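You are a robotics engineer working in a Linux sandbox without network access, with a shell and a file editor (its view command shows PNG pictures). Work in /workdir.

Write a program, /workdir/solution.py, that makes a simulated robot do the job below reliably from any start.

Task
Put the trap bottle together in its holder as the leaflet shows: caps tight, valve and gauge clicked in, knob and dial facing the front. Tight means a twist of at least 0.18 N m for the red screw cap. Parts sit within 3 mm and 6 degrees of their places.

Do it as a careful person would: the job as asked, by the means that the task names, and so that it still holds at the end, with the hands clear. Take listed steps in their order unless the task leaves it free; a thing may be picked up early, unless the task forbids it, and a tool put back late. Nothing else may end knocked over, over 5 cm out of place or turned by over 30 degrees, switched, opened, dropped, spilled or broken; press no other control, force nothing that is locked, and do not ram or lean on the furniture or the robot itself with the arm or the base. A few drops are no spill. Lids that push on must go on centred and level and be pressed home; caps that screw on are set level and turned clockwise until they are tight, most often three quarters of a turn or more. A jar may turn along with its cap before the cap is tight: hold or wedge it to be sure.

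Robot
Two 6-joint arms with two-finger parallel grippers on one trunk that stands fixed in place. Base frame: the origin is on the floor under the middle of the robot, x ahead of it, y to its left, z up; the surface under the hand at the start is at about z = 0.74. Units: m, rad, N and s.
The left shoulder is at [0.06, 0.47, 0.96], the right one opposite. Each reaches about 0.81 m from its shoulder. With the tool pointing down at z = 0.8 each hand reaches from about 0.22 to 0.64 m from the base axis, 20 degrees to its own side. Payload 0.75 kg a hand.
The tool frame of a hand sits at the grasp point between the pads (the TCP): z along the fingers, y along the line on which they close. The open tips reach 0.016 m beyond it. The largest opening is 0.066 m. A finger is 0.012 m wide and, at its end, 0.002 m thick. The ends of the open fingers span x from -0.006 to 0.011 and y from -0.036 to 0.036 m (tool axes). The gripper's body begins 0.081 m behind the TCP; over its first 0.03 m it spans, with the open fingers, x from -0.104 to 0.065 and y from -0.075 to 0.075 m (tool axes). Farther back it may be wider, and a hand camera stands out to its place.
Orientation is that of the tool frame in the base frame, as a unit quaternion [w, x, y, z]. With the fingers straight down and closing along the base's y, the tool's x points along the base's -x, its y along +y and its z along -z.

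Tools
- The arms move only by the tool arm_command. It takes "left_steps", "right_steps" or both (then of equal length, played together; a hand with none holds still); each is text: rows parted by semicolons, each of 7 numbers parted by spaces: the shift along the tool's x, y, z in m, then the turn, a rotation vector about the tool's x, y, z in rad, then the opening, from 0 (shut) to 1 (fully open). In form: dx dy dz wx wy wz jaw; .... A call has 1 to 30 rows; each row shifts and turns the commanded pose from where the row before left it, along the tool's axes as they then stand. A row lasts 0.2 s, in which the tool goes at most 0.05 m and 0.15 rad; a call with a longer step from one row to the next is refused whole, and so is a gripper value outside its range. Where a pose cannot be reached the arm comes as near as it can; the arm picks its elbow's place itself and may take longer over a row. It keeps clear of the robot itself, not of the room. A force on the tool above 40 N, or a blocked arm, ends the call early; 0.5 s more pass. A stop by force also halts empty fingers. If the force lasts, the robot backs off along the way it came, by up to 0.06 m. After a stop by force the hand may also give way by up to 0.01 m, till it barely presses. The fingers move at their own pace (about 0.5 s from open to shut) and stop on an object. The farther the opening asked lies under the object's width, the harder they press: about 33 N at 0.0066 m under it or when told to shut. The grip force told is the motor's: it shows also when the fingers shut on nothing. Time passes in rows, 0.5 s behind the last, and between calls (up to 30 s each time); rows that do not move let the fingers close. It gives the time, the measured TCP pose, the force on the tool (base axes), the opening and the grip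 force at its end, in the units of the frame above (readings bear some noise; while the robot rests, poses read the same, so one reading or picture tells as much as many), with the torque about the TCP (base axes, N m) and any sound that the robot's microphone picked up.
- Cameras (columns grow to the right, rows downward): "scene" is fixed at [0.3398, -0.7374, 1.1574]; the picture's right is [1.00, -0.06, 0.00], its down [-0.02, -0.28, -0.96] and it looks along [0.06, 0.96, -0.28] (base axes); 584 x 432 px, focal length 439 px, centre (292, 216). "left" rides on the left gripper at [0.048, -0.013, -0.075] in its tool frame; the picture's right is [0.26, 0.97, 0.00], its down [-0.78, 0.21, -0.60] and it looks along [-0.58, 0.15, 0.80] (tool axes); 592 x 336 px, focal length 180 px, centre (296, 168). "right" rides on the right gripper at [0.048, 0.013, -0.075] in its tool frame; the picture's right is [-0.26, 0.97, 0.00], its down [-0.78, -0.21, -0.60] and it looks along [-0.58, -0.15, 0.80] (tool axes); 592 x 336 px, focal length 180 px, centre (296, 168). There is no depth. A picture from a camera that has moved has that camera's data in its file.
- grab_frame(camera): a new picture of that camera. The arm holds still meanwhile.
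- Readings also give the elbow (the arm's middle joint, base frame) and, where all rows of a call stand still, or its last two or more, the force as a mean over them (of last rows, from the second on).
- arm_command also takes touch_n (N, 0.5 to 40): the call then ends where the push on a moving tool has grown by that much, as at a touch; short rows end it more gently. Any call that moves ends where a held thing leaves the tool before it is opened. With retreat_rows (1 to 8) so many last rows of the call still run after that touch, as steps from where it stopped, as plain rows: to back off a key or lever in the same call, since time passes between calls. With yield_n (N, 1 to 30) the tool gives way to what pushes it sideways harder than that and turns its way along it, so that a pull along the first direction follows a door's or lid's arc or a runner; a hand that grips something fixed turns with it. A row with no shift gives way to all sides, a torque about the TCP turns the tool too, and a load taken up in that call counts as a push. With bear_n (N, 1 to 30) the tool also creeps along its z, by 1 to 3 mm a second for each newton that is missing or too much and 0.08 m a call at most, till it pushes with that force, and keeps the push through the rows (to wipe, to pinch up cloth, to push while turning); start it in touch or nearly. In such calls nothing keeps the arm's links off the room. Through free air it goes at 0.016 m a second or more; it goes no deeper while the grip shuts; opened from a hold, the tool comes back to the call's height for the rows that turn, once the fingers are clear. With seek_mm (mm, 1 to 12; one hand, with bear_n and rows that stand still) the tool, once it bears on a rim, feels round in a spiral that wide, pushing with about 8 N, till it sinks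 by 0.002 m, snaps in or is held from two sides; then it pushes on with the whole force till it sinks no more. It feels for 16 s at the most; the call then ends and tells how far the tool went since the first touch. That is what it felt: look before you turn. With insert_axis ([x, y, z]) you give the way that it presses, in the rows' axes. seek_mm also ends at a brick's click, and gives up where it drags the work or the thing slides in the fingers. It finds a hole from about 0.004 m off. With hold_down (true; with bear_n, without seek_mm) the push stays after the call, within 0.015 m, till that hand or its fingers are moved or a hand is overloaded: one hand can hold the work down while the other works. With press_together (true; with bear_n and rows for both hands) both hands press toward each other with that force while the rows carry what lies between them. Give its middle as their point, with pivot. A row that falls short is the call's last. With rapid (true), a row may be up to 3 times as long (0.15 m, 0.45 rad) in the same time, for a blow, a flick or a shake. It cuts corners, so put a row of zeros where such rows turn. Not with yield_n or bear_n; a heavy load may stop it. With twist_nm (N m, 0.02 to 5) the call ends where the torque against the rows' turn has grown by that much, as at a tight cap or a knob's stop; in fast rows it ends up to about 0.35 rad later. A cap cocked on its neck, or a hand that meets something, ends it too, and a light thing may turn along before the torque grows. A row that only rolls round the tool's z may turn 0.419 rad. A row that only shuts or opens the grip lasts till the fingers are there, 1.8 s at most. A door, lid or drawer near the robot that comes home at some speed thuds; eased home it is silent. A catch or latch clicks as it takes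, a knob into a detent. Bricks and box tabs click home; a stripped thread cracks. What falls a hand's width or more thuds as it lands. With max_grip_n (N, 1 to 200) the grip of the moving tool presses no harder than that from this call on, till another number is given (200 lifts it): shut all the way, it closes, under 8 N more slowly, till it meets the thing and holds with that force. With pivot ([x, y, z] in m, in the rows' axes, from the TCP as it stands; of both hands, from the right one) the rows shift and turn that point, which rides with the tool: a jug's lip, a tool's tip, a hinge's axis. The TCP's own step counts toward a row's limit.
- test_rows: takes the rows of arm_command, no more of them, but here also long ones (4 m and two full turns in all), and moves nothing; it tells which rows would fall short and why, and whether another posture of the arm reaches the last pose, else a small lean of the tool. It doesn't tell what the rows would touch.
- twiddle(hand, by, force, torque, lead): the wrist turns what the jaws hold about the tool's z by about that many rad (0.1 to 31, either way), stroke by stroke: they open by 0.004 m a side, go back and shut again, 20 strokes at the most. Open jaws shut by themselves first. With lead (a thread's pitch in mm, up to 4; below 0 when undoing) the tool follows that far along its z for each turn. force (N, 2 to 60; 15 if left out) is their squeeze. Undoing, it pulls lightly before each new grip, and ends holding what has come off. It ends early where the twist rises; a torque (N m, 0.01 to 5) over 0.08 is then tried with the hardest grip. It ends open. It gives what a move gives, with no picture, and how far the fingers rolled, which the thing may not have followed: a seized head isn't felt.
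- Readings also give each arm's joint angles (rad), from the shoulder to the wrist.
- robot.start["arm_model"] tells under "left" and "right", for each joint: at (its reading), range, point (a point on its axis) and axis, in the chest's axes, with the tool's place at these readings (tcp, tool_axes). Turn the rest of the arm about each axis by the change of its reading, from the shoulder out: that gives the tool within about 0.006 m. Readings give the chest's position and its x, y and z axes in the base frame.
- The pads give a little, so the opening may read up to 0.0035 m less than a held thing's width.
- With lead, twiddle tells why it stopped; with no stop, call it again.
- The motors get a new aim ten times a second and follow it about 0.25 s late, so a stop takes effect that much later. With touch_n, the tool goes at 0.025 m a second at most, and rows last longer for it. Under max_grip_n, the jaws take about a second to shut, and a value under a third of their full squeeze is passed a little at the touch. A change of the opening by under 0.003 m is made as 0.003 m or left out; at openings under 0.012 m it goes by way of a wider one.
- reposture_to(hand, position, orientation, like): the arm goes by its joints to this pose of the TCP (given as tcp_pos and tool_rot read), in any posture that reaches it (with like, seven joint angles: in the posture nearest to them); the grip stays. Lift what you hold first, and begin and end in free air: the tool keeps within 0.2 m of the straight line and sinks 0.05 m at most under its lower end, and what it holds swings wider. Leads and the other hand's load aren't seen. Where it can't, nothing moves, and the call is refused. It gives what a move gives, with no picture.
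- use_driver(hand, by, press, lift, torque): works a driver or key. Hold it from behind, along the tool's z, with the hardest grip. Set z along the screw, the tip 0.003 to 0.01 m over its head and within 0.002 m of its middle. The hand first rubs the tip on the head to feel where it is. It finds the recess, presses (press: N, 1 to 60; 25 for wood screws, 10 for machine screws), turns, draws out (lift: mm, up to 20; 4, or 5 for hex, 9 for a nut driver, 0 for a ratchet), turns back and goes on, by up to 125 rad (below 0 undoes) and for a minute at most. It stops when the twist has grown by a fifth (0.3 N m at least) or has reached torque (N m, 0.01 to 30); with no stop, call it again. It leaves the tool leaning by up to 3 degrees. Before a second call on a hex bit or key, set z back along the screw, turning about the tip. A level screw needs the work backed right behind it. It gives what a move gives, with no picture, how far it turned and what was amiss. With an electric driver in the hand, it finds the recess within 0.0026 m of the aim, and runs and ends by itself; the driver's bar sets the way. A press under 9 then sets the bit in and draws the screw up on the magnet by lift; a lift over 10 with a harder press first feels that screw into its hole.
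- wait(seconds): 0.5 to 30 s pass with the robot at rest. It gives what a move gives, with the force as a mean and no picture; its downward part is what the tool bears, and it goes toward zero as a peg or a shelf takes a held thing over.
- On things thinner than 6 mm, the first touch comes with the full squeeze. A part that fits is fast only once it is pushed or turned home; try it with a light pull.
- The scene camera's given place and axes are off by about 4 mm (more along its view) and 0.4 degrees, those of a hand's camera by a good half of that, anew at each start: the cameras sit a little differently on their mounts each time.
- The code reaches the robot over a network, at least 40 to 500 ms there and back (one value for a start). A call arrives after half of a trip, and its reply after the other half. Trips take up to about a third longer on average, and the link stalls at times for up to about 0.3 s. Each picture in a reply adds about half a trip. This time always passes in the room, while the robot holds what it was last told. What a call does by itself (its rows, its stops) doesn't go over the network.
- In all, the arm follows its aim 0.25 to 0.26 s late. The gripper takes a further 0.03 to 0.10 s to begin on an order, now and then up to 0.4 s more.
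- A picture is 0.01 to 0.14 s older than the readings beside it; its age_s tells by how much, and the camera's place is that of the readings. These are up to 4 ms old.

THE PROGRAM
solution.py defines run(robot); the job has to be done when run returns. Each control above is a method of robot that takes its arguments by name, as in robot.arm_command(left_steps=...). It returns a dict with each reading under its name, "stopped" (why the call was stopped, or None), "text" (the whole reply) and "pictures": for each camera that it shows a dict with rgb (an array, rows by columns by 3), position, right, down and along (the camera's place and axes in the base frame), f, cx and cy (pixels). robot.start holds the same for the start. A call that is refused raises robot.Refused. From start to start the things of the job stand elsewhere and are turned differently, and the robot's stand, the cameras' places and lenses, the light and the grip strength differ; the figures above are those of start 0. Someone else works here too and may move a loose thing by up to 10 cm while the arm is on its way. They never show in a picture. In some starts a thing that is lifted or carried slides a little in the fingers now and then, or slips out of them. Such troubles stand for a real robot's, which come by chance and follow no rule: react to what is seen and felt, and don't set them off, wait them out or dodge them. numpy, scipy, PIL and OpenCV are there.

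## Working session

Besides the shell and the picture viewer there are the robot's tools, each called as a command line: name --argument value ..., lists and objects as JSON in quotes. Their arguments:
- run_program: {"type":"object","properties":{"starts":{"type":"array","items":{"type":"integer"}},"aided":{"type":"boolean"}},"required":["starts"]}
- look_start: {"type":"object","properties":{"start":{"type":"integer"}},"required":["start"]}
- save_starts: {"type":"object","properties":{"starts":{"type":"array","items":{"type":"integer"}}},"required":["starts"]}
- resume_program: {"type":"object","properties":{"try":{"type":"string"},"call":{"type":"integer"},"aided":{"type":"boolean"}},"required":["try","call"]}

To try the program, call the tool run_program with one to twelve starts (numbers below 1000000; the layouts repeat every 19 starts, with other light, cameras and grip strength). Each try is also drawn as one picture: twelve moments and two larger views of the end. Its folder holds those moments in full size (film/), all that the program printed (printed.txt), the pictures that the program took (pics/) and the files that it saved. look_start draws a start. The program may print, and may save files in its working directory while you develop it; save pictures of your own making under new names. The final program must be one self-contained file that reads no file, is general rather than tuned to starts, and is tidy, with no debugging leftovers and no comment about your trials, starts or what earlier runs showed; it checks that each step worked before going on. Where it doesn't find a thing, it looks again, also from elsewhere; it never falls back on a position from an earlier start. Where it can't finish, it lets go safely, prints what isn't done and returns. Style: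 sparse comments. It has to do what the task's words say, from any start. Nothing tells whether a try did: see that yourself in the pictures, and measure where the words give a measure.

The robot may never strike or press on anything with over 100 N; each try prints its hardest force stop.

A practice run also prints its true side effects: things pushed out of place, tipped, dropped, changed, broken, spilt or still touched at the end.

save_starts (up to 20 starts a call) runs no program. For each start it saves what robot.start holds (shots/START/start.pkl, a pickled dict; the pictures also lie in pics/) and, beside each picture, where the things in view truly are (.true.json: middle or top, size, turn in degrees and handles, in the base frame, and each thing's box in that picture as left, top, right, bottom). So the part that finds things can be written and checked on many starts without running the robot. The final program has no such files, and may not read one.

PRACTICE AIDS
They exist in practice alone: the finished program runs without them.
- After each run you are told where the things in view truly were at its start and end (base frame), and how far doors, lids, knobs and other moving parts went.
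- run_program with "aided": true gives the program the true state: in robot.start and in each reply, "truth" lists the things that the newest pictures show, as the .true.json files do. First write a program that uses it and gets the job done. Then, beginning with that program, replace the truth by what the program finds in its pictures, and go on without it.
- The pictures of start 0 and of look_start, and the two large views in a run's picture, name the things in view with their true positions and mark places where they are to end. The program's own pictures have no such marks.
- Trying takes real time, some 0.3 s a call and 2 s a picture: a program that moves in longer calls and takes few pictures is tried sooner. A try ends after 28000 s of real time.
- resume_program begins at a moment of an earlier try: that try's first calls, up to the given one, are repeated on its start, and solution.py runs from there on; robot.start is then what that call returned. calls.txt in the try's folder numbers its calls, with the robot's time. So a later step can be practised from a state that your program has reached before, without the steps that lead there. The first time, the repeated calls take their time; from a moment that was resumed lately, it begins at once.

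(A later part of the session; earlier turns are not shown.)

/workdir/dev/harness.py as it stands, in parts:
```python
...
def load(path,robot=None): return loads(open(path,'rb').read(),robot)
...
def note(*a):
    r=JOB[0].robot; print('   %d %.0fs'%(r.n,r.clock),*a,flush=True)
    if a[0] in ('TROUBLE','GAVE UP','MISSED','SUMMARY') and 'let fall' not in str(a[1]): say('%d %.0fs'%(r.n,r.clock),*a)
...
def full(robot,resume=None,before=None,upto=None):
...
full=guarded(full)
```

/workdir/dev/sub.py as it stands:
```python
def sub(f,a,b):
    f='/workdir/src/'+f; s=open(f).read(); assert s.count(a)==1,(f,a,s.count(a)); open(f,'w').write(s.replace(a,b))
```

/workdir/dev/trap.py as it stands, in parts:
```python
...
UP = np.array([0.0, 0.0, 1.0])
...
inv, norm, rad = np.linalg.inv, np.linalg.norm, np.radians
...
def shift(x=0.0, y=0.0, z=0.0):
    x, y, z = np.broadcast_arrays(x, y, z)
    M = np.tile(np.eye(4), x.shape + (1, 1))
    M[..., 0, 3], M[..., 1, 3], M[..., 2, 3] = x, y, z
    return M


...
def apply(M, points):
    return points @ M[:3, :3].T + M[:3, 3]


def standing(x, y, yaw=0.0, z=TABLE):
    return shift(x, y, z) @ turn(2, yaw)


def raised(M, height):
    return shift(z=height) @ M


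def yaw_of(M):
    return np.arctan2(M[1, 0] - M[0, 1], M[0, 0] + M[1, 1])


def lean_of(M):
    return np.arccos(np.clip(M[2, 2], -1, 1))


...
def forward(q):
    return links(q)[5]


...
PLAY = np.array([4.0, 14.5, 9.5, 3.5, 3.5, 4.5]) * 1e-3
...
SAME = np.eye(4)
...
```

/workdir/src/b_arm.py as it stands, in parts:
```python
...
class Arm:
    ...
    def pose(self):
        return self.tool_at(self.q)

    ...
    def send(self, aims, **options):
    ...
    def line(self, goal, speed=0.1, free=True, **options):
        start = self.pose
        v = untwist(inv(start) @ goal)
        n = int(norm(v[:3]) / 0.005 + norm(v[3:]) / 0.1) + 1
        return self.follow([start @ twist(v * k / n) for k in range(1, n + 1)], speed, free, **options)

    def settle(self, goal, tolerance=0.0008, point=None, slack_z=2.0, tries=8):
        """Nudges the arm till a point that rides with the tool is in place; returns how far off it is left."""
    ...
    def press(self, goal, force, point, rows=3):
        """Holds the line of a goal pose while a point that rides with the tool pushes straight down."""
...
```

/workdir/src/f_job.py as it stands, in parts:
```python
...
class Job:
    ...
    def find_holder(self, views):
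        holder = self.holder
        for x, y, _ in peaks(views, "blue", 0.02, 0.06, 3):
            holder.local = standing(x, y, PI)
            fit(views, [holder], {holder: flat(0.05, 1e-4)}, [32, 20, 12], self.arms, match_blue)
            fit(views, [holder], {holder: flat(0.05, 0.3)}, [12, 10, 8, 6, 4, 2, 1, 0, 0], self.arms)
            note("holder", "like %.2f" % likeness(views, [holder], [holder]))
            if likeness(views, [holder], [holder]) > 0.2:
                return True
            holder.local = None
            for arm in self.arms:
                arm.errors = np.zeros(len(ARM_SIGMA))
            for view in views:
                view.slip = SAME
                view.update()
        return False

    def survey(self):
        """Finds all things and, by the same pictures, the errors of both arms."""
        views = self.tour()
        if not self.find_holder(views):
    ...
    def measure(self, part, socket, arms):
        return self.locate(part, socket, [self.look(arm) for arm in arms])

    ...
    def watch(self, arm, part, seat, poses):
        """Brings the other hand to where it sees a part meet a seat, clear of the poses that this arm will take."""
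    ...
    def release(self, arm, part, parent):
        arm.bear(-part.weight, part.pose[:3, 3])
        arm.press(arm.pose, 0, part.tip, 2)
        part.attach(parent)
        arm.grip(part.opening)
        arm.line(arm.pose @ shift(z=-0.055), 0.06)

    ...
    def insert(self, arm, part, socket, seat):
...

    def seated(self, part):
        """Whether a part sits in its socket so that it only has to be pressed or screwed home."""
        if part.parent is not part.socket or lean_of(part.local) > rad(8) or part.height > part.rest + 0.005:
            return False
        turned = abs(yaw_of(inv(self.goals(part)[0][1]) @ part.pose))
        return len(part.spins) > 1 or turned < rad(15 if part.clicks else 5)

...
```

```bash
cd /workdir; grep "lower gauge\|trim\|dived\|TROUBLE\|press\|Error" runs/038_start139/log.txt | cut -c1-120 | head -70
```

```text
   449 849s trim [ 0.7 -0.2  0.1] swing 12.0
   450 851s trim [ 1.1 -0.3  0.2] swing 15.1
   451 852s trim [-0.1  1.  -0.7] swing 15.2
   452 853s trim [ 0.5 -1.4  0.9] swing 15.5
   453 854s trim [-0.8  1.4 -0.9] swing 15.8
   454 854s trim [ 1.2  0.8 -0.6] swing 15.5
   455 855s trim [-1.6 -1.1  0.7] swing 15.6
   456 857s dived gauge [1.6 1.3 0.1] [-4.8  4.3  2.8]
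   457 858s lower gauge settled 0.0 to -1.0 [ 2.7 -1.6 10.7] [ 2.   1.4 11.9]
   461 861s trim [ 0.7 -0.3  0.2] swing 8.8
   462 862s trim [-0.2  0.1 -0. ] swing 9.5
   463 863s dived gauge [ 0.6 -0.5  0.1] [-4.3  3.6  4. ]
   464 864s lower gauge settled 0.0 to -1.0 [ 1.7 -2.5 11.2] [0.5 3.2 9.6]
   467 865s trim [-0.1 -0.5  0.3] swing 17.3
   468 867s trim [ 0.5 -0.2  0.1] swing 22.7
   469 868s trim [-1.5  1.3 -0.9] swing 25.3
   470 869s trim [ 0.3  0.3 -0.2] swing 25.0
   471 870s trim [-0.9 -0.6  0.4] swing 25.5
   472 871s trim [-0.4 -0.1  0.1] swing 25.7
   473 872s trim [-0.3 -0.   0. ] swing 25.6
   474 873s dived gauge [ 0.9 -1.   0.4] [-2.   2.8  5. ]
   475 875s lower gauge settled 0.0 to -1.0 [ 0.9 -1.7 11.3] [ 3.8 -1.1  5.1]
   478 876s trim [ 0.5  0.5 -0.3] swing 10.1
   479 878s trim [ 0.5 -0.   0. ] swing 14.0
   480 878s trim [ 1.1 -0.1  0.1] swing 14.4
   481 879s trim [-0.8  0.6 -0.4] swing 17.2
   482 880s trim [-1.   0.8 -0.5] swing 17.4
   483 881s trim [ 0.4  0.3 -0.2] swing 17.3
   484 882s trim [-0.5  0.8 -0.5] swing 17.4
   485 884s dived gauge [ 2.4 -1.1  0.3] [-4.2  3.5  3.4]
   486 885s lower gauge settled 0.0 to -1.0 [ 3.2 -1.5 11.3] [ 5.3 -3.   4.6]
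   490 887s trim [-0.2  1.1 -0.8] swing 12.5
   491 889s trim [ 1.  -1.2  0.8] swing 16.7
   492 890s trim [-0.7  1.6 -1.1] swing 17.9
   493 890s trim [ 0.3 -1.2  0.8] swing 18.5
   494 891s trim [-1.   0.4 -0.2] swing 21.9
   495 892s trim [ 0.2  0.6 -0.4] swing 21.5
   496 893s trim [ 0.7  0.6 -0.4] swing 22.3
   497 895s dived gauge [ 0.3 -0.4 -0.7] [-5.4  5.3  2.7]
   498 896s lower gauge settled 0.0 to -1.0 [ 0.9 -2.4 10.6] [ 2.7 -1.   3.8]
   505 902s trim [-0.  -0.1  0. ] swing 8.0
   506 903s dived gauge [-1.1  0.1 -2.4] [-6.5  4.   3.8]
   507 904s lower gauge settled 0.0 to -1.0 [ 0.3 -2.1  9.1] [-0.8  1.3 10.1]
   510 905s trim [-1.3  0.   0. ] swing 11.9
   511 907s trim [ 1.  -0.5  0.3] swing 15.9
   512 908s trim [-0.2  0.4 -0.3] swing 18.8
   513 908s trim [-0.1  0.4 -0.3] swing 18.9
   514 909s trim [ 0.2  0.2 -0.1] swing 19.1
   515 911s dived gauge [-0.3  0.4 -1.5] [-3.   2.5  1.1]
   516 912s lower gauge settled 0.0 to -1.0 [ 0.2 -0.2  1.7] [1.  0.8 7.1]
   520 914s trim [-0.2 -0.4  0.3] swing 9.5
   521 917s trim [ 1.7  0.4 -0.3] swing 10.5
   522 917s trim [-0.4  1.3 -0.9] swing 11.0
   523 918s trim [ 1.  -1.9  1.2] swing 9.8
   524 919s trim [-1.2  0.1 -0. ] swing 10.0
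   525 920s trim [ 0.3  0.3 -0.2] swing 9.0
   526 921s trim [ 0.7  0.1 -0.1] swing 9.3
   527 922s dived gauge [-1.   0.3 -2.4] [-1.2  3.1  0.8]
   528 924s lower gauge settled 0.0 to -1.0 [-0.3 -0.6  1.7] [0.6 0.6 7.7]
   528 924s TROUBLE the gauge does not go in
   542 945s trim [ 0.9 -0.4  0.2] swing 10.6
   543 946s trim [-0.7  0.3 -0.2] swing 10.7
   544 947s trim [-0.6  0.6 -0.4] swing 10.7
   545 948s trim [-0.5  0.5 -0.4] swing 10.8
   546 949s trim [ 2.4 -0.9  0.6] swing 12.5
   547 950s trim [-1.   1.2 -0.9] swing 14.4
   548 950s trim [ 1.3  0.  -0. ] swing 14.6
   549 952s dived gauge [-0.5 -0.5 -1.4] [-4.5  4.4  5.4]
   550 953s lower gauge settled 0.0 to -1.0 [ 1.3 -2.9  9.4] [ 0.3  1.9 10.4]
   555 957s trim [-0.1  0.8 -0.6] swing 8.9
```

```bash
cd /workdir; python - <<'E'
import sys; sys.path.insert(0,'/workdir/dev')
from harness import *
S=pickle.load(open('runs/038_start139/sent.pkl','rb'))
for s in S:
    if 449<=s['n']<=457 or 467<=s['n']<=474 or 490<=s['n']<=497:
        print(s['n'],s['caller'][-3:-1],len(s['aims']),'daim',(s['aim']-s['a0'])*1e3,'dq',(s['q']-s['q0'])*1e3,'lag',(s['aim']-s['q'])*1e3,'sag',s['sag'][3:5]*1e3)
print(S[20]['q'])
E
cat runs/038_start139/calls.txt | sed -n 448,452p | cut -c1-300
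```

```text
450 ['dive', 'track'] 1 daim [  2.3  20.5 -18.1  -0.3  -2.2  -6.2] dq [-1.  -7.5  8.2  0.5 -6.1  5. ] lag [ -3.8 -28.7  -6.4   5.5 -10.7  -6.7] sag [  5.4 -10.2]
451 ['dive', 'track'] 1 daim [-1.  -7.5  8.2  0.3 -6.5  5. ] dq [-0.4 -0.3 -0.2 -3.7 -7.3  2.9] lag [ -4.4 -35.9   1.9   9.5  -9.9  -4.6] sag [ 5.4 -8.7]
452 ['dive', 'track'] 1 daim [-0.4 -0.3 -0.2  4.7  8.4  2.9] dq [ 0.4 -0.   0.1 10.   7.8  0.1] lag [ -5.3 -36.2   1.6   4.1  -9.3  -1.8] sag [ 5.4 -7.6]
453 ['dive', 'track'] 1 daim [  0.4  -0.    0.1 -10.8  -6.9   0.1] dq [  0.   -0.5   0.3 -12.1 -11.8  -0.9] lag [ -4.9 -35.7   1.4   5.5  -4.5  -0.8] sag [ 3.  -7.6]
454 ['dive', 'track'] 1 daim [ 0.  -0.5  0.3  9.8 10.  -0.9] dq [-0.5 -0.2  0.6  0.7  8.   0.5] lag [ -4.3 -36.    1.2  14.7  -2.6  -2.3] sag [ 6.  -4.3]
455 ['dive', 'track'] 1 daim [-0.5 -0.2  0.6  5.8 -8.7  0.5] dq [ 0.5  0.2 -0.2 13.8 -5.8  0.5] lag [ -5.4 -36.5   2.    6.7  -5.5  -2.3] sag [10.5 -5.2]
456 ['dive', 'track'] 4 daim [ 0.5 38.7 -0.2  0.1  0.3  0.5] dq [ 0.9 13.1 -0.5 -1.8  1.9  1.6] lag [ -5.8 -10.8   2.2   8.6  -7.   -3.3] sag [ 6.8 -5.2]
457 ['follow', 'track'] 3 daim [ -6.2  -2.8  35.7 -16.8 -30.4  19.6] dq [  0.8  -0.9  10.5 -19.7 -19.7  13.7] lag [-12.8 -12.8  27.4  11.5 -17.8   2.6] sag [ 6.8 -5.2]
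468 ['dive', 'track'] 1 daim [  5.6  22.8  -7.3 -10.4   8.5   1.5] dq [-0.9 -6.   0.   0.2  2.   1.4] lag [ -5.5 -31.8   7.8   0.2 -17.9  -3. ] sag [  6.6 -15.4]
469 ['dive', 'track'] 1 daim [-0.9 -6.   0.   4.1 -3.6  1.4] dq [-0.1 -0.7 -4.3 -1.9 -7.  -1.1] lag [ -6.3 -37.1  12.2   6.2 -14.5  -0.5] sag [  4.4 -15.4]
470 ['dive', 'track'] 1 daim [-0.1 -0.7 -4.3  5.5 11.4 -1.1] dq [-0.1  0.4 -0.1  1.9  9.3 -0.5] lag [ -6.4 -38.2   7.9   9.8 -12.4  -1. ] sag [  4.4 -15.4]
471 ['dive', 'track'] 1 daim [-0.1  0.4 -0.1  1.4 -3.9 -0.5] dq [ 0.1 -0.2 -0.5  6.4 -2.2  0.7] lag [ -6.6 -37.6   8.3   4.7 -14.2  -2.2] sag [  5.6 -15.7]
472 ['dive', 'track'] 1 daim [ 0.1 -0.2 -0.5 -7.3  4.1  0.7] dq [ 0.  -0.  -0.3 -3.3  1.2 -0.2] lag [ -6.5 -37.7   8.1   0.8 -11.2  -1.3] sag [  5.6 -15.7]
473 ['dive', 'track'] 1 daim [ 0.  -0.  -0.3 -0.7  0.5 -0.2] dq [-0.2 -0.   0.  -0.  -0.  -0.1] lag [ -6.3 -37.8   7.8   0.2 -10.7  -1.5] sag [  5.  -15.4]
474 ['dive', 'track'] 5 daim [-0.2 48.4  0.   4.2 -4.2 -0.1] dq [-0.3 24.2  0.  -3.4 -5.5 -0.5] lag [ -6.1 -13.5   7.8   7.8  -9.4  -1. ] sag [  4.4 -14.9]
491 ['dive', 'track'] 1 daim [-0.4  5.6 -2.2 12.5 10.1  1.4] dq [-0.7 -6.2  3.4 11.3  6.2  2.5] lag [ -5.8 -31.6  -2.1   4.4  -8.   -3.6] sag [ 6.3 -8.4]
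492 ['dive', 'track'] 1 daim [ -0.7  -6.2   3.4  -8.8 -11.9   2.5] dq [  0.2   0.1  -3.  -11.3  -9.3   0.3] lag [ -6.7 -37.9   4.3   6.9 -10.6  -1.5] sag [ 3.6 -9.9]
493 ['dive', 'track'] 1 daim [ 0.2  0.1 -3.  10.8 11.7  0.3] dq [ 0.1 -0.1 -0.7 12.9 10.4 -2.1] lag [ -6.5 -37.7   2.    4.8  -9.2   0.9] sag [ 7.  -8.5]
494 ['dive', 'track'] 1 daim [ 0.1 -0.1 -0.7 -9.8 -8.7 -2.1] dq [ 0.1 -0.4 -6.5 -3.6 -1.8 -0.2] lag [ -6.5 -37.4   7.7  -1.3 -16.1  -0.9] sag [  4.2 -10.6]
495 ['dive', 'track'] 1 daim [ 0.1 -0.4 -6.5  4.3 12.3 -0.2] dq [-0.7  0.1 -0.3 -1.3  3.7 -1.5] lag [ -5.7 -37.9   1.5   4.3  -7.5   0.3] sag [  2.9 -11.9]
496 ['dive', 'track'] 1 daim [-0.7  0.1 -0.3  5.9 -3.4 -1.5] dq [ 0.1  0.  -1.6 -0.6  3.4 -0.7] lag [ -6.5 -37.8   2.9  10.8 -14.3  -0.4] sag [  2.9 -11.4]
497 ['dive', 'track'] 5 daim [ 0.1 45.2 -1.6 -4.2  2.9 -0.7] dq [ 0.2 22.7 -0.6  2.6 -3.2  1.2] lag [ -6.6 -15.3   1.8   3.9  -8.2  -2.3] sag [  6.6 -11.4]
[-0.6  0.7  1.1 -0.6  1.1  1.2]
448 848.9 s grab_frame
449 849.2 s grab_frame
450 850.8 s arm_command
451 851.7 s arm_command
452 852.6 s arm_command
```

```bash
cd /workdir; grep -rl "seek_mm" --include=*.py --include=*.txt --include=*.md . 2>/dev/null | head; ls; ls runs | head -40 | tr '\n' ' '; grep -n "lower gauge\|dived" runs/038_start139/log.txt | cut -c1-120 | tail -16
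```

```text
dev
pics
runs
shots
solution.py
src
src_v27
src_v33
src_v36
start0
v
002_start5 003_start5 004_start5 005_start5 006_start5 007_start23 007_start5 008_start5 009_start5 010_start5 011_start5 012_start5 013_start5 014_start5 015_start5 016_start5 017_start5 018_start5 019_start5 020_start5 021_start5 022_start0 022_start1 022_start2 022_start3 022_start4 022_start5 023_start0 024_start0 025_start0 026_start0 027_start39 027_start40 027_start41 027_start42 027_start44 027_start46 027_start47 027_start48 027_start49 57:   506 903s dived gauge [-1.1  0.1 -2.4] [-6.5  4.   3.8]
58:   507 904s lower gauge settled 0.0 to -1.0 [ 0.3 -2.1  9.1] [-0.8  1.3 10.1]
66:   515 911s dived gauge [-0.3  0.4 -1.5] [-3.   2.5  1.1]
67:   516 912s lower gauge settled 0.0 to -1.0 [ 0.2 -0.2  1.7] [1.  0.8 7.1]
77:   527 922s dived gauge [-1.   0.3 -2.4] [-1.2  3.1  0.8]
78:   528 924s lower gauge settled 0.0 to -1.0 [-0.3 -0.6  1.7] [0.6 0.6 7.7]
95:   549 952s dived gauge [-0.5 -0.5 -1.4] [-4.5  4.4  5.4]
96:   550 953s lower gauge settled 0.0 to -1.0 [ 1.3 -2.9  9.4] [ 0.3  1.9 10.4]
105:   561 963s dived gauge [-0.5  0.3 -4.6] [-1.   1.7  0.9]
106:   562 964s lower gauge settled 0.0 to -1.0 [ 0.  -0.5  2.8] [-0.7  1.9  6.5]
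118:   581 980s dived gauge [-0.4 -0.5 -0.9] [-1.3  2.   1.9]
119:   582 981s lower gauge settled 0.0 to -1.0 [ 0.5 -1.1  2.3] [1.2 1.6 6.8]
128:   591 989s dived gauge [-0.5  0.  -2.7] [-2.5  3.2  0.6]
129:   592 990s lower gauge settled 0.0 to -1.0 [-0.2 -0.7  3.9] [-1.7  2.   5.3]
139:   605 1002s dived gauge [-0.5 -0.5 -0.7] [-4.   3.8  3.4]
140:   606 1003s lower gauge settled 0.0 to -1.0 [ 0.2 -0.9  2.9] [0.9 1.  9.1]
```

```bash
cd /workdir; ls runs/033_start130 | head -20; ls runs/036_start145 | grep -v pkl; for d in runs/032* runs/036*; do grep "truth gauge.*valve" $d/log.txt | tail -1 | cut -c10-150; done
```

```text
calls.txt
film
film.png
pics
printed.txt
solution.py
calls.txt
film
film.png
log.txt
pics
printed.txt
solution.py
truth gauge: d[-1.1  2.1  0.1] yaw -91/-92 tilt 1.8/1 | valve: d[-0.9  2.1 -0.2] yaw -94/-94 tilt 1.4/1
truth gauge: d[0.2 1.2 0.3] yaw -90/-88 tilt 0.3/0 | valve: d[1.  1.6 0.9] yaw -91/-92 tilt 0.6/0
truth gauge: d[2.8 0.6 0.3] yaw -89/-89 tilt 1.0/0 | valve: d[ 2.   1.2 -0.1] yaw -91/-90 tilt 0.8/0
truth gauge: d[ 2.7 -1.6 -0.1] yaw -89/-89 tilt 2.0/1 | valve: d[ 2.5 -1.7 -0.4] yaw -89/-90 tilt 1.2/1
truth gauge: d[ 3.6 -2.9  0.2] yaw -94/-94 tilt 0.5/1 | valve: d[ 3.1 -3.1  0.2] yaw -92/-91 tilt 0.4/1
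truth gauge: d[5.4 2.3 0.9] yaw -87/-88 tilt 0.6/0 | valve: d[4.9 2.2 1.2] yaw -91/-91 tilt 0.1/0
truth gauge: d[0.8 6.3 0.1] yaw -87/-88 tilt 0.3/0 | valve: d[-0.4  6.   0.9] yaw -89/-90 tilt 0.5/0
truth gauge: d[-4.1  2.1  0.3] yaw -91/-91 tilt 1.6/2 | valve: d[-5.3  3.2  0.4] yaw -90/-90 tilt 2.6/2
truth gauge: d[-1.   1.1  0.1] yaw -92/-92 tilt 0.3/0 | valve: d[-2.   0.7 -0.5] yaw -90/-90 tilt 0.6/0
truth gauge: d[0.7 1.2 0.4] yaw -90/-89 tilt 1.3/1 | valve: d[0.5 0.8 0. ] yaw -92/-91 tilt 1.0/1
truth gauge: d[2.6 5.7 0.6] yaw -90/-89 tilt 1.0/1 | valve: d[2.  5.2 0.5] yaw -90/-91 tilt 0.8/1
truth gauge: d[ 3.7 -1.   0.4] yaw -91/-91 tilt 0.1/0 | valve: d[ 3.5 -1.2  0.1] yaw -90/-90 tilt 0.9/0
truth gauge: d[ 6.8 -1.6 -0.4] yaw -89/-88 tilt 3.1/2 | valve: d[ 6.7 -1.8  0.5] yaw -91/-92 tilt 3.0/2
truth gauge: d[0.1 7.7 0.2] yaw -88/-90 tilt 0.2/0 | valve: d[ 0.5  7.6 -0.3] yaw -91/-92 tilt 0.4/0
truth gauge: d[-3.4  2.5  0.5] yaw -91/-92 tilt 1.7/2 | valve: d[-4.6  3.1  0.2] yaw -89/-89 tilt 2.2/2
truth gauge: d[0.6 3.2 0. ] yaw -90/-90 tilt 1.9/0 | valve: d[0.8 3.5 1. ] yaw -91/-91 tilt 0.7/0
truth gauge: d[-3.   0.6  0.3] yaw -92/-91 tilt 1.5/0 | valve: d[-3.2  0.9 -0.1] yaw -91/-90 tilt 0.5/0
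truth gauge: d[2.6 0.5 0.1] yaw -92/-93 tilt 1.0/0 | valve: d[ 1.8  0.  -0.1] yaw -90/-91 tilt 0.7/0
truth gauge: d[3.1 4.1 0.3] yaw -91/-91 tilt 1.7/1 | valve: d[2.5 4.  0.4] yaw -92/-92 tilt 1.6/1
truth gauge: d[ 3.9 -2.2  0.2] yaw -92/-92 tilt 1.1/1 | valve: d[ 3.5 -2.3 -0.1] yaw -92/-92 tilt 0.8/1
truth gauge: d[-5.2  5.8 -0. ] yaw -92/-93 tilt 1.0/1 | valve: d[-5.5  5.4 -0.3] yaw -92/-92 tilt 0.9/1
```

```bash
cd /workdir; cat > dev/t35.py <<'E'
import sys,glob; sys.path.insert(0,'/workdir/dev')
from harness import *
for d in sorted(sum([glob.glob('/workdir/runs/%s*'%b) for b in sys.argv[1:]],[])):
    st=sorted(glob.glob(d+'/stage_*.pkl'),key=lambda f:int(f.split('_')[-1][:-4]))
    if not st: continue
    j=load(st[-1])
    if not j.gauge.done: continue
    out=[]
    for p in (j.bottle,j.parts[5],j.gauge):
        nom=SAME; x=p
        while x is not j.holder: nom=x.seat@nom; x=x.socket
        act=inv(j.holder.pose)@p.pose
        v=(apply(act,p.body.middle)-apply(nom,p.body.middle))*1e3
        out.append('%s %s |%.1f| tilt %.1f yaw %.1f'%(p.name[:3],v,norm(v),np.degrees(lean_of(act)),np.degrees(yaw_of(act))))
    print(d[-12:],' ; '.join(out))
E
python dev/t35.py 032 036 037 038
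```

```text
032_start114 bot [-1.1 -0.8 -0. ] |1.4| tilt 0.0 yaw -3.8 ; val [-1.9  0.4  1.1] |2.2| tilt 1.3 yaw -4.3 ; gau [-2.3  1.3  0.9] |2.8| tilt 1.7 yaw -1.6
032_start115 bot [ 0.9  1.  -0. ] |1.3| tilt 0.0 yaw -3.6 ; val [0.5 0.7 0.8] |1.2| tilt 0.5 yaw -1.5 ; gau [1.7 1.3 0.8] |2.2| tilt 0.3 yaw 0.3
032_start117 bot [-0.9  0.   0. ] |0.9| tilt 0.0 yaw -2.8 ; val [-1.1  0.9  0.9] |1.7| tilt 0.7 yaw -0.6 ; gau [-1.5  0.4  0.9] |1.8| tilt 1.1 yaw 1.0
032_start118 bot [-1.3 -0.6 -0. ] |1.4| tilt 0.0 yaw -1.3 ; val [-1.8  0.6  1.3] |2.3| tilt 1.1 yaw 0.3 ; gau [-1.6  1.5  1.1] |2.5| tilt 1.9 yaw 0.3
032_start119 bot [0.8 0.7 0. ] |1.0| tilt 0.0 yaw -3.3 ; val [1.2 1.9 0.7] |2.4| tilt 0.3 yaw -2.0 ; gau [1.2 2.6 0.3] |2.9| tilt 0.6 yaw -4.1
032_start120 bot [ 1.  -0.3 -0. ] |1.1| tilt 0.0 yaw -2.9 ; val [1.2 0.7 0.6] |1.5| tilt 0.1 yaw -0.8 ; gau [1.2 0.6 0.9] |1.6| tilt 0.4 yaw 3.0
032_start121 bot [-0.4 -0.1 -0. ] |0.5| tilt 0.0 yaw -3.0 ; val [-0.6  1.1  0.9] |1.6| tilt 0.4 yaw 0.3 ; gau [-1.4  1.   0.7] |1.8| tilt 0.2 yaw 2.7
032_start122 bot [ 1.8 -1.1 -0. ] |2.1| tilt 0.0 yaw -1.5 ; val [1.5 0.2 1.4] |2.0| tilt 2.4 yaw -0.3 ; gau [0.7 2.3 0.9] |2.6| tilt 1.5 yaw -1.6
032_start124 bot [-1.1  0.1 -0. ] |1.1| tilt 0.0 yaw -2.8 ; val [-1.   0.9  1.2] |1.8| tilt 0.5 yaw -0.4 ; gau [-1.5  0.6  1.4] |2.1| tilt 0.3 yaw -2.4
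032_start125 bot [ 1.1 -0.9 -0. ] |1.4| tilt 0.0 yaw -2.9 ; val [1.3 0.4 1.5] |2.1| tilt 1.0 yaw -1.4 ; gau [1.6 0.1 1.5] |2.2| tilt 1.2 yaw 0.2
036_start126 bot [ 1.6 -0.8  0. ] |1.7| tilt 0.0 yaw -1.1 ; val [1.5 0.3 1.1] |1.9| tilt 0.8 yaw -0.1 ; gau [1.3 0.9 0.8] |1.8| tilt 1.0 yaw -0.3
036_start138 bot [ 1.  -1.7  0. ] |2.0| tilt 0.0 yaw -0.9 ; val [ 0.9 -1.5  0.9] |1.9| tilt 0.7 yaw 0.1 ; gau [ 0.1 -1.7  0.7] |1.8| tilt 0.1 yaw -1.1
036_start139 bot [-1.8 -0.1 -0. ] |1.8| tilt 0.0 yaw -1.2 ; val [-2.8  1.3  1.8] |3.6| tilt 2.9 yaw -1.3 ; gau [-4.5  3.1  1.4] |5.7| tilt 3.0 yaw 0.9
036_start140 bot [-0.4 -0.4 -0. ] |0.6| tilt 0.0 yaw -3.7 ; val [-0.3  0.7  0.8] |1.1| tilt 0.4 yaw -1.6 ; gau [0.5 0.6 0.8] |1.1| tilt 0.3 yaw 1.0
036_start141 bot [ 0.2 -0.1 -0. ] |0.3| tilt 0.0 yaw -3.5 ; val [0.5 1.9 2.1] |2.9| tilt 2.1 yaw 0.1 ; gau [0.7 3.5 2.1] |4.1| tilt 1.6 yaw -1.2
036_start142 bot [ 2.2 -0.2  0. ] |2.2| tilt 0.0 yaw -2.3 ; val [1.8 0.2 0.7] |2.0| tilt 0.5 yaw -1.4 ; gau [2.5 0.5 0.4] |2.6| tilt 1.7 yaw 0.1
036_start143 bot [ 0.2  0.  -0. ] |0.2| tilt 0.0 yaw -3.5 ; val [0.5 1.7 1.3] |2.2| tilt 0.4 yaw -0.9 ; gau [0.7 2.  1.3] |2.5| tilt 1.3 yaw -1.8
036_start144 bot [-0.9  0.3 -0. ] |0.9| tilt 0.0 yaw -3.5 ; val [-0.5  0.9  1.4] |1.7| tilt 0.7 yaw -0.5 ; gau [-0.8  1.5  1.1] |2.0| tilt 1.2 yaw -1.6
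036_start145 bot [-1.6 -1.1 -0. ] |1.9| tilt 0.0 yaw -3.5 ; val [-1.9  1.1  1.5] |2.6| tilt 1.5 yaw -2.0 ; gau [-3.  2.  1.] |3.7| tilt 1.6 yaw -1.1
036_start146 bot [-1.  -0.1 -0. ] |1.0| tilt 0.0 yaw -3.7 ; val [-1.4  1.6  1.5] |2.6| tilt 0.7 yaw -1.7 ; gau [-1.3  2.5  1.4] |3.1| tilt 1.1 yaw -1.6
036_start147 bot [1.  0.8 0. ] |1.3| tilt 0.0 yaw -3.0 ; val [0.6 1.3 0.8] |1.6| tilt 0.8 yaw -2.3 ; gau [0.7 2.  0.6] |2.2| tilt 1.0 yaw -2.5
037_start139 bot [-1.9  0.8 -0. ] |2.1| tilt 0.0 yaw -0.6 ; val [-3.1  0.7  2. ] |3.8| tilt 2.6 yaw -3.3 ; gau [-5.   2.   1.4] |5.6| tilt 3.1 yaw -0.8
038_start139 bot [-1.5 -0.  -0. ] |1.5| tilt 0.0 yaw -1.5 ; val [-2.4  1.   2.3] |3.4| tilt 2.6 yaw -2.6 ; gau [-3.2  2.5  1.8] |4.5| tilt 2.4 yaw -0.9
```

```bash
cd /workdir; ls runs/036_start139/film; ls start0 start0/pics; cat start0/pics/000_scene.json | head -c 1500; ls shots/0 shots/0/pics
```

```text
00_0s.png
01_50s.png
02_76s.png
03_117s.png
04_176s.png
05_227s.png
06_326s.png
07_403s.png
08_559s.png
09_773s.png
10_858s.png
11_984s.png
start0:
pics

start0/pics:
000_left.json
000_left.png
000_right.json
000_right.png
000_scene.json
000_scene.png
{"position": [0.3398, -0.7374, 1.1574], "right": [0.9981, -0.0616, 0.0], "down": [-0.0174, -0.2827, -0.9591], "along": [0.0591, 0.9572, -0.2832], "f": 439.2, "cx": 292.0, "cy": 216.0, "age_s": 0.11}shots/0:
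pics
start.pkl

shots/0/pics:
000_left.json
000_left.png
000_left.true.json
000_right.json
000_right.png
000_right.true.json
000_scene.json
000_scene.png
000_scene.true.json
```

View /workdir/runs/036_start139/film.png

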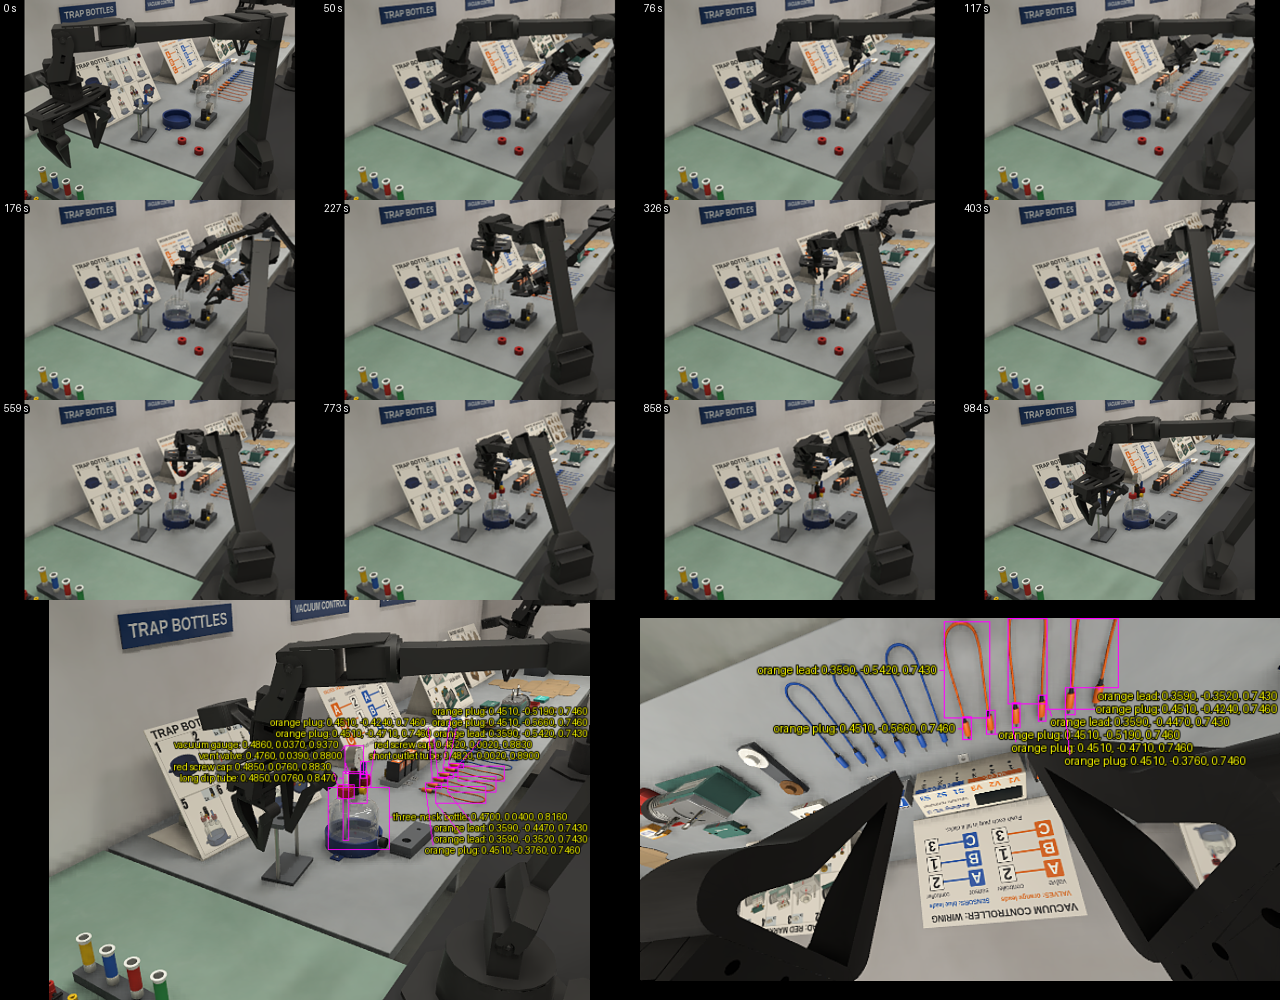

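```bash
cd /workdir; cat > dev/t36.py <<'E'
import sys,glob; sys.path.insert(0,'/workdir/dev')
from harness import *
D=[]
for f in sorted(sum([glob.glob('/workdir/runs/%s*/sent.pkl'%b) for b in sys.argv[1:]],[])):
    for s in pickle.load(open(f,'rb')):
        if 'settle' in s['caller'] and len(s['aims'])==1:
            r=s['aims'][-1]-s['sag']-s['q0']
            way=np.sign(r)*(np.abs(r)>PLAY*0.999)
            want=r-way*PLAY
            D.append((want,s['q']-s['q0'],way,s['a0']-s['q0']-s['sag']))
want,got,way,pre=[np.array(x)*k for x,k in zip(zip(*D),(1e3,1e3,1,1e3))]
print(len(D))
for j in range(6):
    out=[]
    for lo,hi in ((0,.7),(.7,2),(2,4),(4,8),(8,30)):
        m=(np.abs(want[:,j])>=lo)&(np.abs(want[:,j])<hi)
        e=(got[m,j]-want[m,j])*np.sign(want[m,j]+1e-9)
        out.append('%4.1f-%g n%4d over %5.1f sd %.1f'%(lo,hi,m.sum(),e.mean(),e.std()))
    print('q%d'%j,' | '.join(out))
E
python dev/t36.py 032 036
```

```text
2578
q0  0.0-0.7 n 963 over  -0.3 sd 0.5 |  0.7-2 n 902 over  -0.6 sd 1.0 |  2.0-4 n 520 over  -1.1 sd 1.6 |  4.0-8 n 132 over  -1.1 sd 2.3 |  8.0-30 n  61 over  -1.2 sd 1.8
q1  0.0-0.7 n 600 over  -0.2 sd 0.9 |  0.7-2 n 709 over   0.5 sd 2.3 |  2.0-4 n 575 over  -0.4 sd 2.7 |  4.0-8 n 501 over  -1.1 sd 3.5 |  8.0-30 n 193 over  -1.1 sd 4.2
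q2  0.0-0.7 n 264 over  -0.2 sd 2.3 |  0.7-2 n 457 over   2.5 sd 4.0 |  2.0-4 n 578 over   2.0 sd 4.4 |  4.0-8 n 746 over   0.9 sd 5.3 |  8.0-30 n 514 over   0.3 sd 6.4
q3  0.0-0.7 n 409 over  -0.2 sd 2.8 |  0.7-2 n 610 over   1.6 sd 3.4 |  2.0-4 n 694 over   1.3 sd 3.5 |  4.0-8 n 621 over   1.2 sd 4.3 |  8.0-30 n 233 over   0.5 sd 4.9
q4  0.0-0.7 n 263 over  -0.3 sd 3.6 |  0.7-2 n 505 over   2.1 sd 4.1 |  2.0-4 n 629 over   2.1 sd 4.2 |  4.0-8 n 770 over   2.0 sd 4.7 |  8.0-30 n 402 over   2.1 sd 5.1
q5  0.0-0.7 n 380 over  -0.3 sd 2.5 |  0.7-2 n 580 over   0.9 sd 3.0 |  2.0-4 n 643 over   0.9 sd 4.1 |  4.0-8 n 654 over   0.4 sd 4.8 |  8.0-30 n 310 over  -0.2 sd 6.0
```

```bash
cd /workdir; cat > dev/t37.py <<'E'
import sys,glob; sys.path.insert(0,'/workdir/dev')
from harness import *
G=[];T=[]
for f in sorted(sum([glob.glob('/workdir/runs/%s*/sent.pkl'%b) for b in sys.argv[1:]],[])):
    for s in pickle.load(open(f,'rb')):
        if 'grip' in s['caller'][-1:] and 'reach' in s['caller']: G.append(s['q']-s['q0'])
        if 'settle' in s['caller'] and len(s['aims'])==1:
            r=s['aims'][-1]-s['sag']-s['q0']; way=np.sign(r)*(np.abs(r)>PLAY*0.999); want=r-way*PLAY
            T.append(np.r_[s['q']-s['q0']-want,want,s['aim']-s['a0'],s['a0']-s['q0']-s['sag'],way*1e-3])
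G=np.array(G)*1e3; print(len(G),'still rows sd',G.std(0))
T=np.array(T)*1e3; E=T[:,:6]
np.set_printoptions(precision=2)
print(np.corrcoef(E.T))
for j in range(6):
    X=np.c_[T[:,6:],np.ones(len(T))]; c=np.linalg.lstsq(X,E[:,j],rcond=None)[0]
    print(j,'sd %.1f -> %.1f'%(E[:,j].std(),(E[:,j]-X@c).std()),'want',c[:6],'daim',c[6:12],'pre',c[12:18],'way',c[18:24])
E
python dev/t37.py 032 036
```

```text
229 still rows sd [2.4 4.5 7.1 3.7 3.4 4.9]
[[ 1.    0.03 -0.   -0.17 -0.    0.21]
 [ 0.03  1.   -0.45  0.03  0.3  -0.03]
 [-0.   -0.45  1.   -0.02 -0.66  0.04]
 [-0.17  0.03 -0.02  1.    0.03 -0.65]
 [-0.    0.3  -0.66  0.03  1.   -0.05]
 [ 0.21 -0.03  0.04 -0.65 -0.05  1.  ]]
0 sd 1.3 -> 1.1 want [ 0.06 -0.01  0.01  0.03 -0.    0.02] daim [-0.18 -0.   -0.   -0.01  0.01 -0.01] pre [-0.1  -0.   -0.01 -0.04 -0.   -0.01] way [-0.09  0.   -0.   -0.02  0.   -0.01]
1 sd 2.7 -> 2.6 want [ 0.05 -0.23 -0.02  0.04  0.07 -0.01] daim [-0.01  0.02  0.   -0.02 -0.06  0.01] pre [-0.05  0.05  0.02  0.02 -0.04  0.01] way [-0.03  0.02  0.   -0.01 -0.05  0.01]
2 sd 5.1 -> 4.7 want [-0.03 -0.18 -0.41 -0.07 -0.22  0.04] daim [ 0.01  0.09  0.25  0.08  0.15 -0.01] pre [ 0.05  0.02  0.24 -0.07  0.06 -0.06] way [ 0.02  0.02  0.09  0.02  0.12 -0.03]
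3 sd 3.9 -> 3.7 want [ 0.19 -0.02 -0.06 -0.5  -0.01 -0.05] daim [-0.08  0.    0.03  0.36  0.    0.03] pre [-0.03  0.01  0.03  0.5  -0.01  0.  ] way [-0.08  0.    0.01  0.39 -0.    0.02]
4 sd 4.8 -> 4.3 want [ 0.01 -0.02 -0.06  0.03 -0.51 -0.05] daim [-0.01 -0.04 -0.03 -0.05  0.46  0.  ] pre [-0.03  0.03 -0.    0.03  0.45  0.03] way [-0.01  0.    0.   -0.02  0.4   0.02]
5 sd 4.3 -> 4.1 want [-0.21 -0.07  0.08 -0.03  0.08 -0.28] daim [ 0.09  0.02 -0.04  0.05 -0.03  0.16] pre [ 0.04  0.01 -0.04 -0.08 -0.07  0.29] way [ 0.08  0.01 -0.02  0.   -0.05  0.16]
```

```bash
cd /workdir; cp src_v36/b_arm.py src_v36/f_job.py src/; python dev/build.py; cat > solution.py <<'E'
import sys; sys.path.insert(0,'/workdir/dev')
from harness import *
import harness
def insert(self, arm, part, socket, seat):
    def tool(height, nudge=SAME): return raised(socket.pose @ seat @ nudge, height) @ inv(part.local)
    def miss(): return apply(tool(0), part.tip) - apply(arm.pose, part.tip)
    eyes = self.watch(arm, part, socket.pose @ seat, [tool(part.hover), tool(0), tool(0) @ shift(z=-0.055)])
    for x,y in ((2,0),(0,2),(-2.5,0),(0,-2),(1.5,1.5),(-2,-1.5)):
        nudge=shift(x*1e-3,y*1e-3,0)
        for _ in range(3):
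            arm.line(tool(part.hover), 0.05)
            arm.settle(tool(part.hover), 0.0012, part.tip, tries=3)
            before = miss(); self.measure(part, socket, eyes)
            if norm(miss() - before) < 0.002: break
        arm.line(tool(part.mouth + 0.003, nudge), 0.03)
        arm.settle(tool(part.mouth + 0.003, nudge), 0.0008, part.tip, 3)
        arm.line(tool(part.mouth - 0.002, nudge), 0.03, free=False)
        note('touch',-miss()*1e3,arm.force,'lag',(arm.aim-arm.q-arm.sag)*1e3)
        axis=(forward(arm.aim)[:3,:3].T@-UP).tolist()
        try: arm.send(np.array([arm.aim]*3),bear_n=4,seek_mm=4,insert_axis=axis)
        except Failed as e: note('F',e)
        note('sought',-miss()*1e3,arm.force,'lag',(arm.aim-arm.q-arm.sag)*1e3)
        print([l for l in arm.reply['text'].split('\n') if not l.startswith(('left_','right_','chest'))])
        arm.aim=arm.q+arm.sag
        arm.line(raised(arm.pose,0.01),0.03)
        note('up',-miss()*1e3,arm.force,'lag',(arm.aim-arm.q-arm.sag)*1e3,'sag',arm.sag*1e3)
    arm.line(tool(part.hover), 0.05); self.measure(part, socket, eyes)
    part.done=True
def run(robot):
    Job.insert=insert; Job.leave=lambda s:None
    full(robot,'/workdir/runs/036_start139/stage_442.pkl')
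E
```

```text
(no output)
```

resume_program --try "036_start139" --call 442 --aided true

```text
start 139: the program ran to its end; ended at 979 s after 87 calls; force stops 0; side effects: wb gauge is still touched; picture: runs/039_start139/film.png
truly, at the start (base frame, m): three-neck bottle middle [0.443, -0.209, 0.81], turned 14.0 degrees; long dip tube middle [0.54, 0.234, 0.833], turned -79.0 degrees; short outlet tube middle [0.55, 0.183, 0.876], turned -79.0 degrees; red screw cap middle [0.296, 0.21, 0.749], turned -158.0 degrees; red screw cap middle [0.382, 0.181, 0.749], turned -62.0 degrees; vent valve middle [0.361, 0.004, 0.782], turned -92.0 degrees; vacuum gauge middle [0.367, -0.061, 0.789], turned -92.0 degrees; yellow vial middle [0.46, 0.765, 0.774], turned -90.0 degrees; fitting block middle [0.368, -0.031, 0.753], turned -92.0 degrees; blue vial middle [0.512, 0.765, 0.774], turned -90.0 degrees; red vial middle [0.564, 0.765, 0.774], turned -90.0 degrees; vial block middle [0.538, 0.765, 0.749], turned -90.0 degrees; tap block middle [0.538, 0.7, 0.749], turned -90.0 degrees; cartridge block middle [0.538, 0.635, 0.749], turned -90.0 degrees; valve part block middle [0.448, 0.95, 0.749], turned -90.0 degrees; green vial middle [0.616, 0.765, 0.774], turned -90.0 degrees
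truly, at the end (base frame, m): three-neck bottle middle [0.467, 0.041, 0.816], turned -92.0 degrees; long dip tube middle [0.482, 0.077, 0.847], turned -62.0 degrees; short outlet tube middle [0.479, 0.003, 0.89], turned -64.0 degrees; red screw cap middle [0.482, 0.077, 0.883], turned -105.0 degrees; red screw cap middle [0.479, 0.003, 0.883], turned 175.0 degrees; vent valve middle [0.472, 0.04, 0.88], turned -91.0 degrees; vacuum gauge middle [0.482, 0.04, 0.953], turned -89.0 degrees; fitting block middle [0.367, -0.03, 0.753], turned -92.0 degrees; tube stand middle [0.545, 0.209, 0.806], turned -79.0 degrees; leaflet middle [0.793, 0.057, 0.873], turned -96.0 degrees; orange plug middle [0.451, -0.329, 0.746], turned 90.0 degrees; orange lead middle [0.359, -0.352, 0.743]
done gauge 85
```

```bash
cd /workdir; grep -v "locate\|plan\|inspect" runs/039_start139/log.txt | cut -c1-420 | head -70
```

```text
         truth gauge: d[ 8.1 -2.2 -0.2] yaw -89/-89 tilt 1.6/1
         truth gauge: d[ 7.4 -1.1  0.1] yaw -91/-90 tilt 1.5/1 | valve: d[ 6.4 -1.5 -0.2] yaw -91/-91 tilt 1.3/1
   452 853s touch [-1.7 -0.9 11. ] [-0.1  0.1  0.4] lag [ 0.3 14.8 14.  -1.7 -4.9  5.2]
      [453 858s] stopped in row 3 (left hand): it sank and bears again, or is held from two sides; the commanded pose is now the measured one
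   453 858s F the left arm was stopped: stopped in row 3 (left hand): it sank and bears again, or is held from two sides; the commanded pose is now the measured one
   453 858s sought [-1.  -1.6  1.3] [0.8 0.9 4.5] lag [-0. -0.  0.  0.  0. -0.]
['clock: 857.6', "left joints allow a turn about the tool's z of: [1.745, -4.189]", 'the left tool went since the first touch: [0.0008, 0.0001, -0.0092]', 'stopped in row 3 (left hand): it sank and bears again, or is held from two sides; the commanded pose is now the measured one']
   454 859s up [-0.8 -0.9  8.1] [ 1.3  0.  -3.4] lag [ -0.5 -17.4  -6.6   1.5   0.5  -4.5] sag [ -4.5 -39.4  -6.7   4.4  -5.8  -4.4]
         truth gauge: d[ 6.9 -1.3  0.5] yaw -91/-90 tilt 3.0/2 | valve: d[ 6.5 -1.2 -0.4] yaw -89/-91 tilt 1.0/1
   461 865s touch [-0.1 -2.8 11.4] [0.2 0.7 3.5] lag [ 0.7 17.  12.  -3.  -4.3 11.5]
      [462 876s] stopped in row 3 (left hand): it sank and bears again, or is held from two sides; the commanded pose is now the measured one
   462 876s F the left arm was stopped: stopped in row 3 (left hand): it sank and bears again, or is held from two sides; the commanded pose is now the measured one
   462 876s sought [-3.4  1.   1.6] [0.7 0.1 4.4] lag [-0.  0. -0.  0.  0.  0.]
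['clock: 876.1', "left joints allow a turn about the tool's z of: [1.745, -4.189]", 'the left tool went since the first touch: [-0.0038, 0.0043, -0.0097]', 'stopped in row 3 (left hand): it sank and bears again, or is held from two sides; the commanded pose is now the measured one']
   463 877s up [-4.   2.2  8.4] [ 1.5 -0.3 -3. ] lag [ -0.1 -15.1 -11.4   2.5   4.2  -4.7] sag [ -6.8 -41.1 -18.2   7.    0.7  -7. ]
         truth gauge: d[ 7.5 -0.8  0.2] yaw -89/-88 tilt 0.7/1 | valve: d[ 6.9 -1.1 -0.7] yaw -90/-91 tilt 0.2/0
         truth gauge: d[ 7.1 -1.4 -0.1] yaw -90/-89 tilt 1.3/1 | valve: d[ 6.6 -1.  -0.5] yaw -92/-91 tilt 0.6/0
   476 889s touch [ 2.8 -0.8 11.3] [-0.4  0.8  3.7] lag [ 3.3 18.8  6.2  3.8  0.3 -4.7]
      [477 896s] stopped in row 3 (left hand): it sank and bears again, or is held from two sides; the commanded pose is now the measured one
   477 896s F the left arm was stopped: stopped in row 3 (left hand): it sank and bears again, or is held from two sides; the commanded pose is now the measured one
   477 896s sought [-3.6  0.9  1.9] [ 1.2 -0.2  4.7] lag [ 0.  0. -0.  0.  0. -0.]
['clock: 896.1', "left joints allow a turn about the tool's z of: [1.745, -4.189]", 'the left tool went since the first touch: [-0.0071, 0.0024, -0.0096]', 'stopped in row 3 (left hand): it sank and bears again, or is held from two sides; the commanded pose is now the measured one']
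   478 897s up [-3.6  1.3  6.4] [ 0.3 -0.2 -3.2] lag [ -0.8 -17.4  -9.9   4.2   4.2  -4.7] sag [ -7.  -53.1 -11.7   4.5  -2.7  -1.4]
         truth gauge: d[ 6.6 -1.1 -0. ] yaw -92/-90 tilt 0.8/0 | valve: d[ 6.6 -1.6 -0.5] yaw -91/-92 tilt 0.6/1
         truth gauge: d[ 6.9 -0.7 -0. ] yaw -91/-89 tilt 0.0/0 | valve: d[ 6.4 -1.6 -0.4] yaw -91/-92 tilt 0.3/1
   496 912s touch [-0.7  1.2  9.4] [ 0.8 -0.8  1.6] lag [ 0.7 16.6  5.1  2.9 -0.4 -5.3]
   497 931s sought [-2.2  1.5  1.4] [ 0.1 -0.2  4.5] lag [  2.6  28.1 -48.   27.9  50.8 -29.5]
['clock: 931.0', "left joints allow a turn about the tool's z of: [1.745, -4.189]", 'the left tool went since the first touch: [-0.0018, 0.0011, -0.0002]']
   498 932s up [-5.8  4.4  3.8] [ 4.8 -3.  -3.1] lag [  0.1 -16.4 -11.4   1.3   0.9  -5.4] sag [ -7.6 -55.6 -29.8   4.2   0.6  -3.4]
         truth gauge: d[ 6.8 -1.7  0.2] yaw -90/-89 tilt 0.9/1 | valve: d[ 6.2 -1.9 -0.4] yaw -90/-91 tilt 0.8/2
         truth gauge: d[ 7.3 -0.5  0.6] yaw -90/-89 tilt 0.7/1 | valve: d[ 6.4 -1.6 -0.3] yaw -90/-91 tilt 1.0/2
   511 943s touch [-1.6 -3.8 11.2] [1.4 0.2 4.5] lag [ 0.7 15.  11.3  7.3 -1.1  2.9]
   512 960s sought [-2.3 -6.8 10.9] [0.5 0.1 4.6] lag [ 6.4 12.9 13.   7.6  5.5  2.9]
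['clock: 959.6', "left joints allow a turn about the tool's z of: [1.745, -4.189]", 'the left tool went since the first touch: [-0.0008, -0.003, -0.0002]']
   513 961s up [-4.2 -5.1 12.8] [-2.2  1.  -2.5] lag [  0.9 -17.4 -11.4   0.1   2.3  -1.2] sag [ -0.3 -64.  -37.8 -10.   -9.3   6. ]
         truth gauge: d[ 6.7 -1.2 -0.1] yaw -90/-89 tilt 0.5/1 | valve: d[ 5.8 -1.6 -0.2] yaw -90/-91 tilt 0.4/1
   522 968s touch [ 2.6  0.7 11.1] [-0.4  0.   1.9] lag [-0.2 16.4 11.  -0.2 -2.1  1.7]
      [523 975s] stopped in row 3 (left hand): it sank and bears again, or is held from two sides; the commanded pose is now the measured one
   523 975s F the left arm was stopped: stopped in row 3 (left hand): it sank and bears again, or is held from two sides; the commanded pose is now the measured one
   523 975s sought [-3.1 -0.1  1.8] [ 1.5 -0.1  4.3] lag [-0. -0. -0. -0. -0.  0.]
['clock: 975.3', "left joints allow a turn about the tool's z of: [1.745, -4.363]", 'the left tool went since the first touch: [-0.0061, -0.0001, -0.0094]', 'stopped in row 3 (left hand): it sank and bears again, or is held from two sides; the commanded pose is now the measured one']
   524 976s up [-2.9  0.3  8.6] [ 0.3 -0.4 -3.1] lag [ -0.4 -17.4  -4.1  -0.2  -1.8  -2.3] sag [  7.6 -87.8 -32.  -23.9 -13.7  15.7]
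         truth gauge: d[ 7.2 -1.1  0.5] yaw -90/-89 tilt 0.7/0 | valve: d[ 6.  -0.8 -0.3] yaw -91/-91 tilt 0.5/1
== stage 527 after gauge, clock 977, real 326
   527 977s DONE gauge
```

```bash
cd /workdir; python - <<'E'
import sys; sys.path.insert(0,'dev')
from sub import sub
sub('f_job.py','''            return False
        self.release(arm, part, part.socket)
''','''            return False
        if part is self.gauge and part.clicked:
            self.straighten(arm, part)
        self.release(arm, part, part.socket)
''')
sub('f_job.py','''    def seated(self, part):''','''    def straighten(self, arm, gauge):
        """Leads the gauge over the middle: the valve has play in its neck, and the bottle in its holder."""
        arm.press(arm.pose, 2, gauge.origin)
        x, y = (self.holder.pose + self.bottle.pose)[:2, 3] / 2
        goal = standing(x, y, yaw_of(gauge.pose), gauge.pose[2, 3] - 0.001) @ inv(gauge.local)
        note("straighten", (arm.pose - goal)[:3, 3] * 1e3, arm.force)
        arm.settle(goal, 0.001, slack_z=4, tries=5)
        note("straightened", (arm.pose - goal)[:3, 3] * 1e3, arm.force)

    def seated(self, part):''')
E
python dev/build.py
cat > solution.py <<'E'
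import sys; sys.path.insert(0,'/workdir/dev')
from harness import *
import harness
def run(robot):
    fin=Job.finish; count=[0]
    def finish(s,arm,part,pose,eyes):
        count[0]+=1
        if count[0]<3: return False
        return fin(s,arm,part,pose,eyes)
    Job.finish=finish
    full(robot,'/workdir/runs/036_start139/stage_442.pkl')
E
```

```text
(no output)
```

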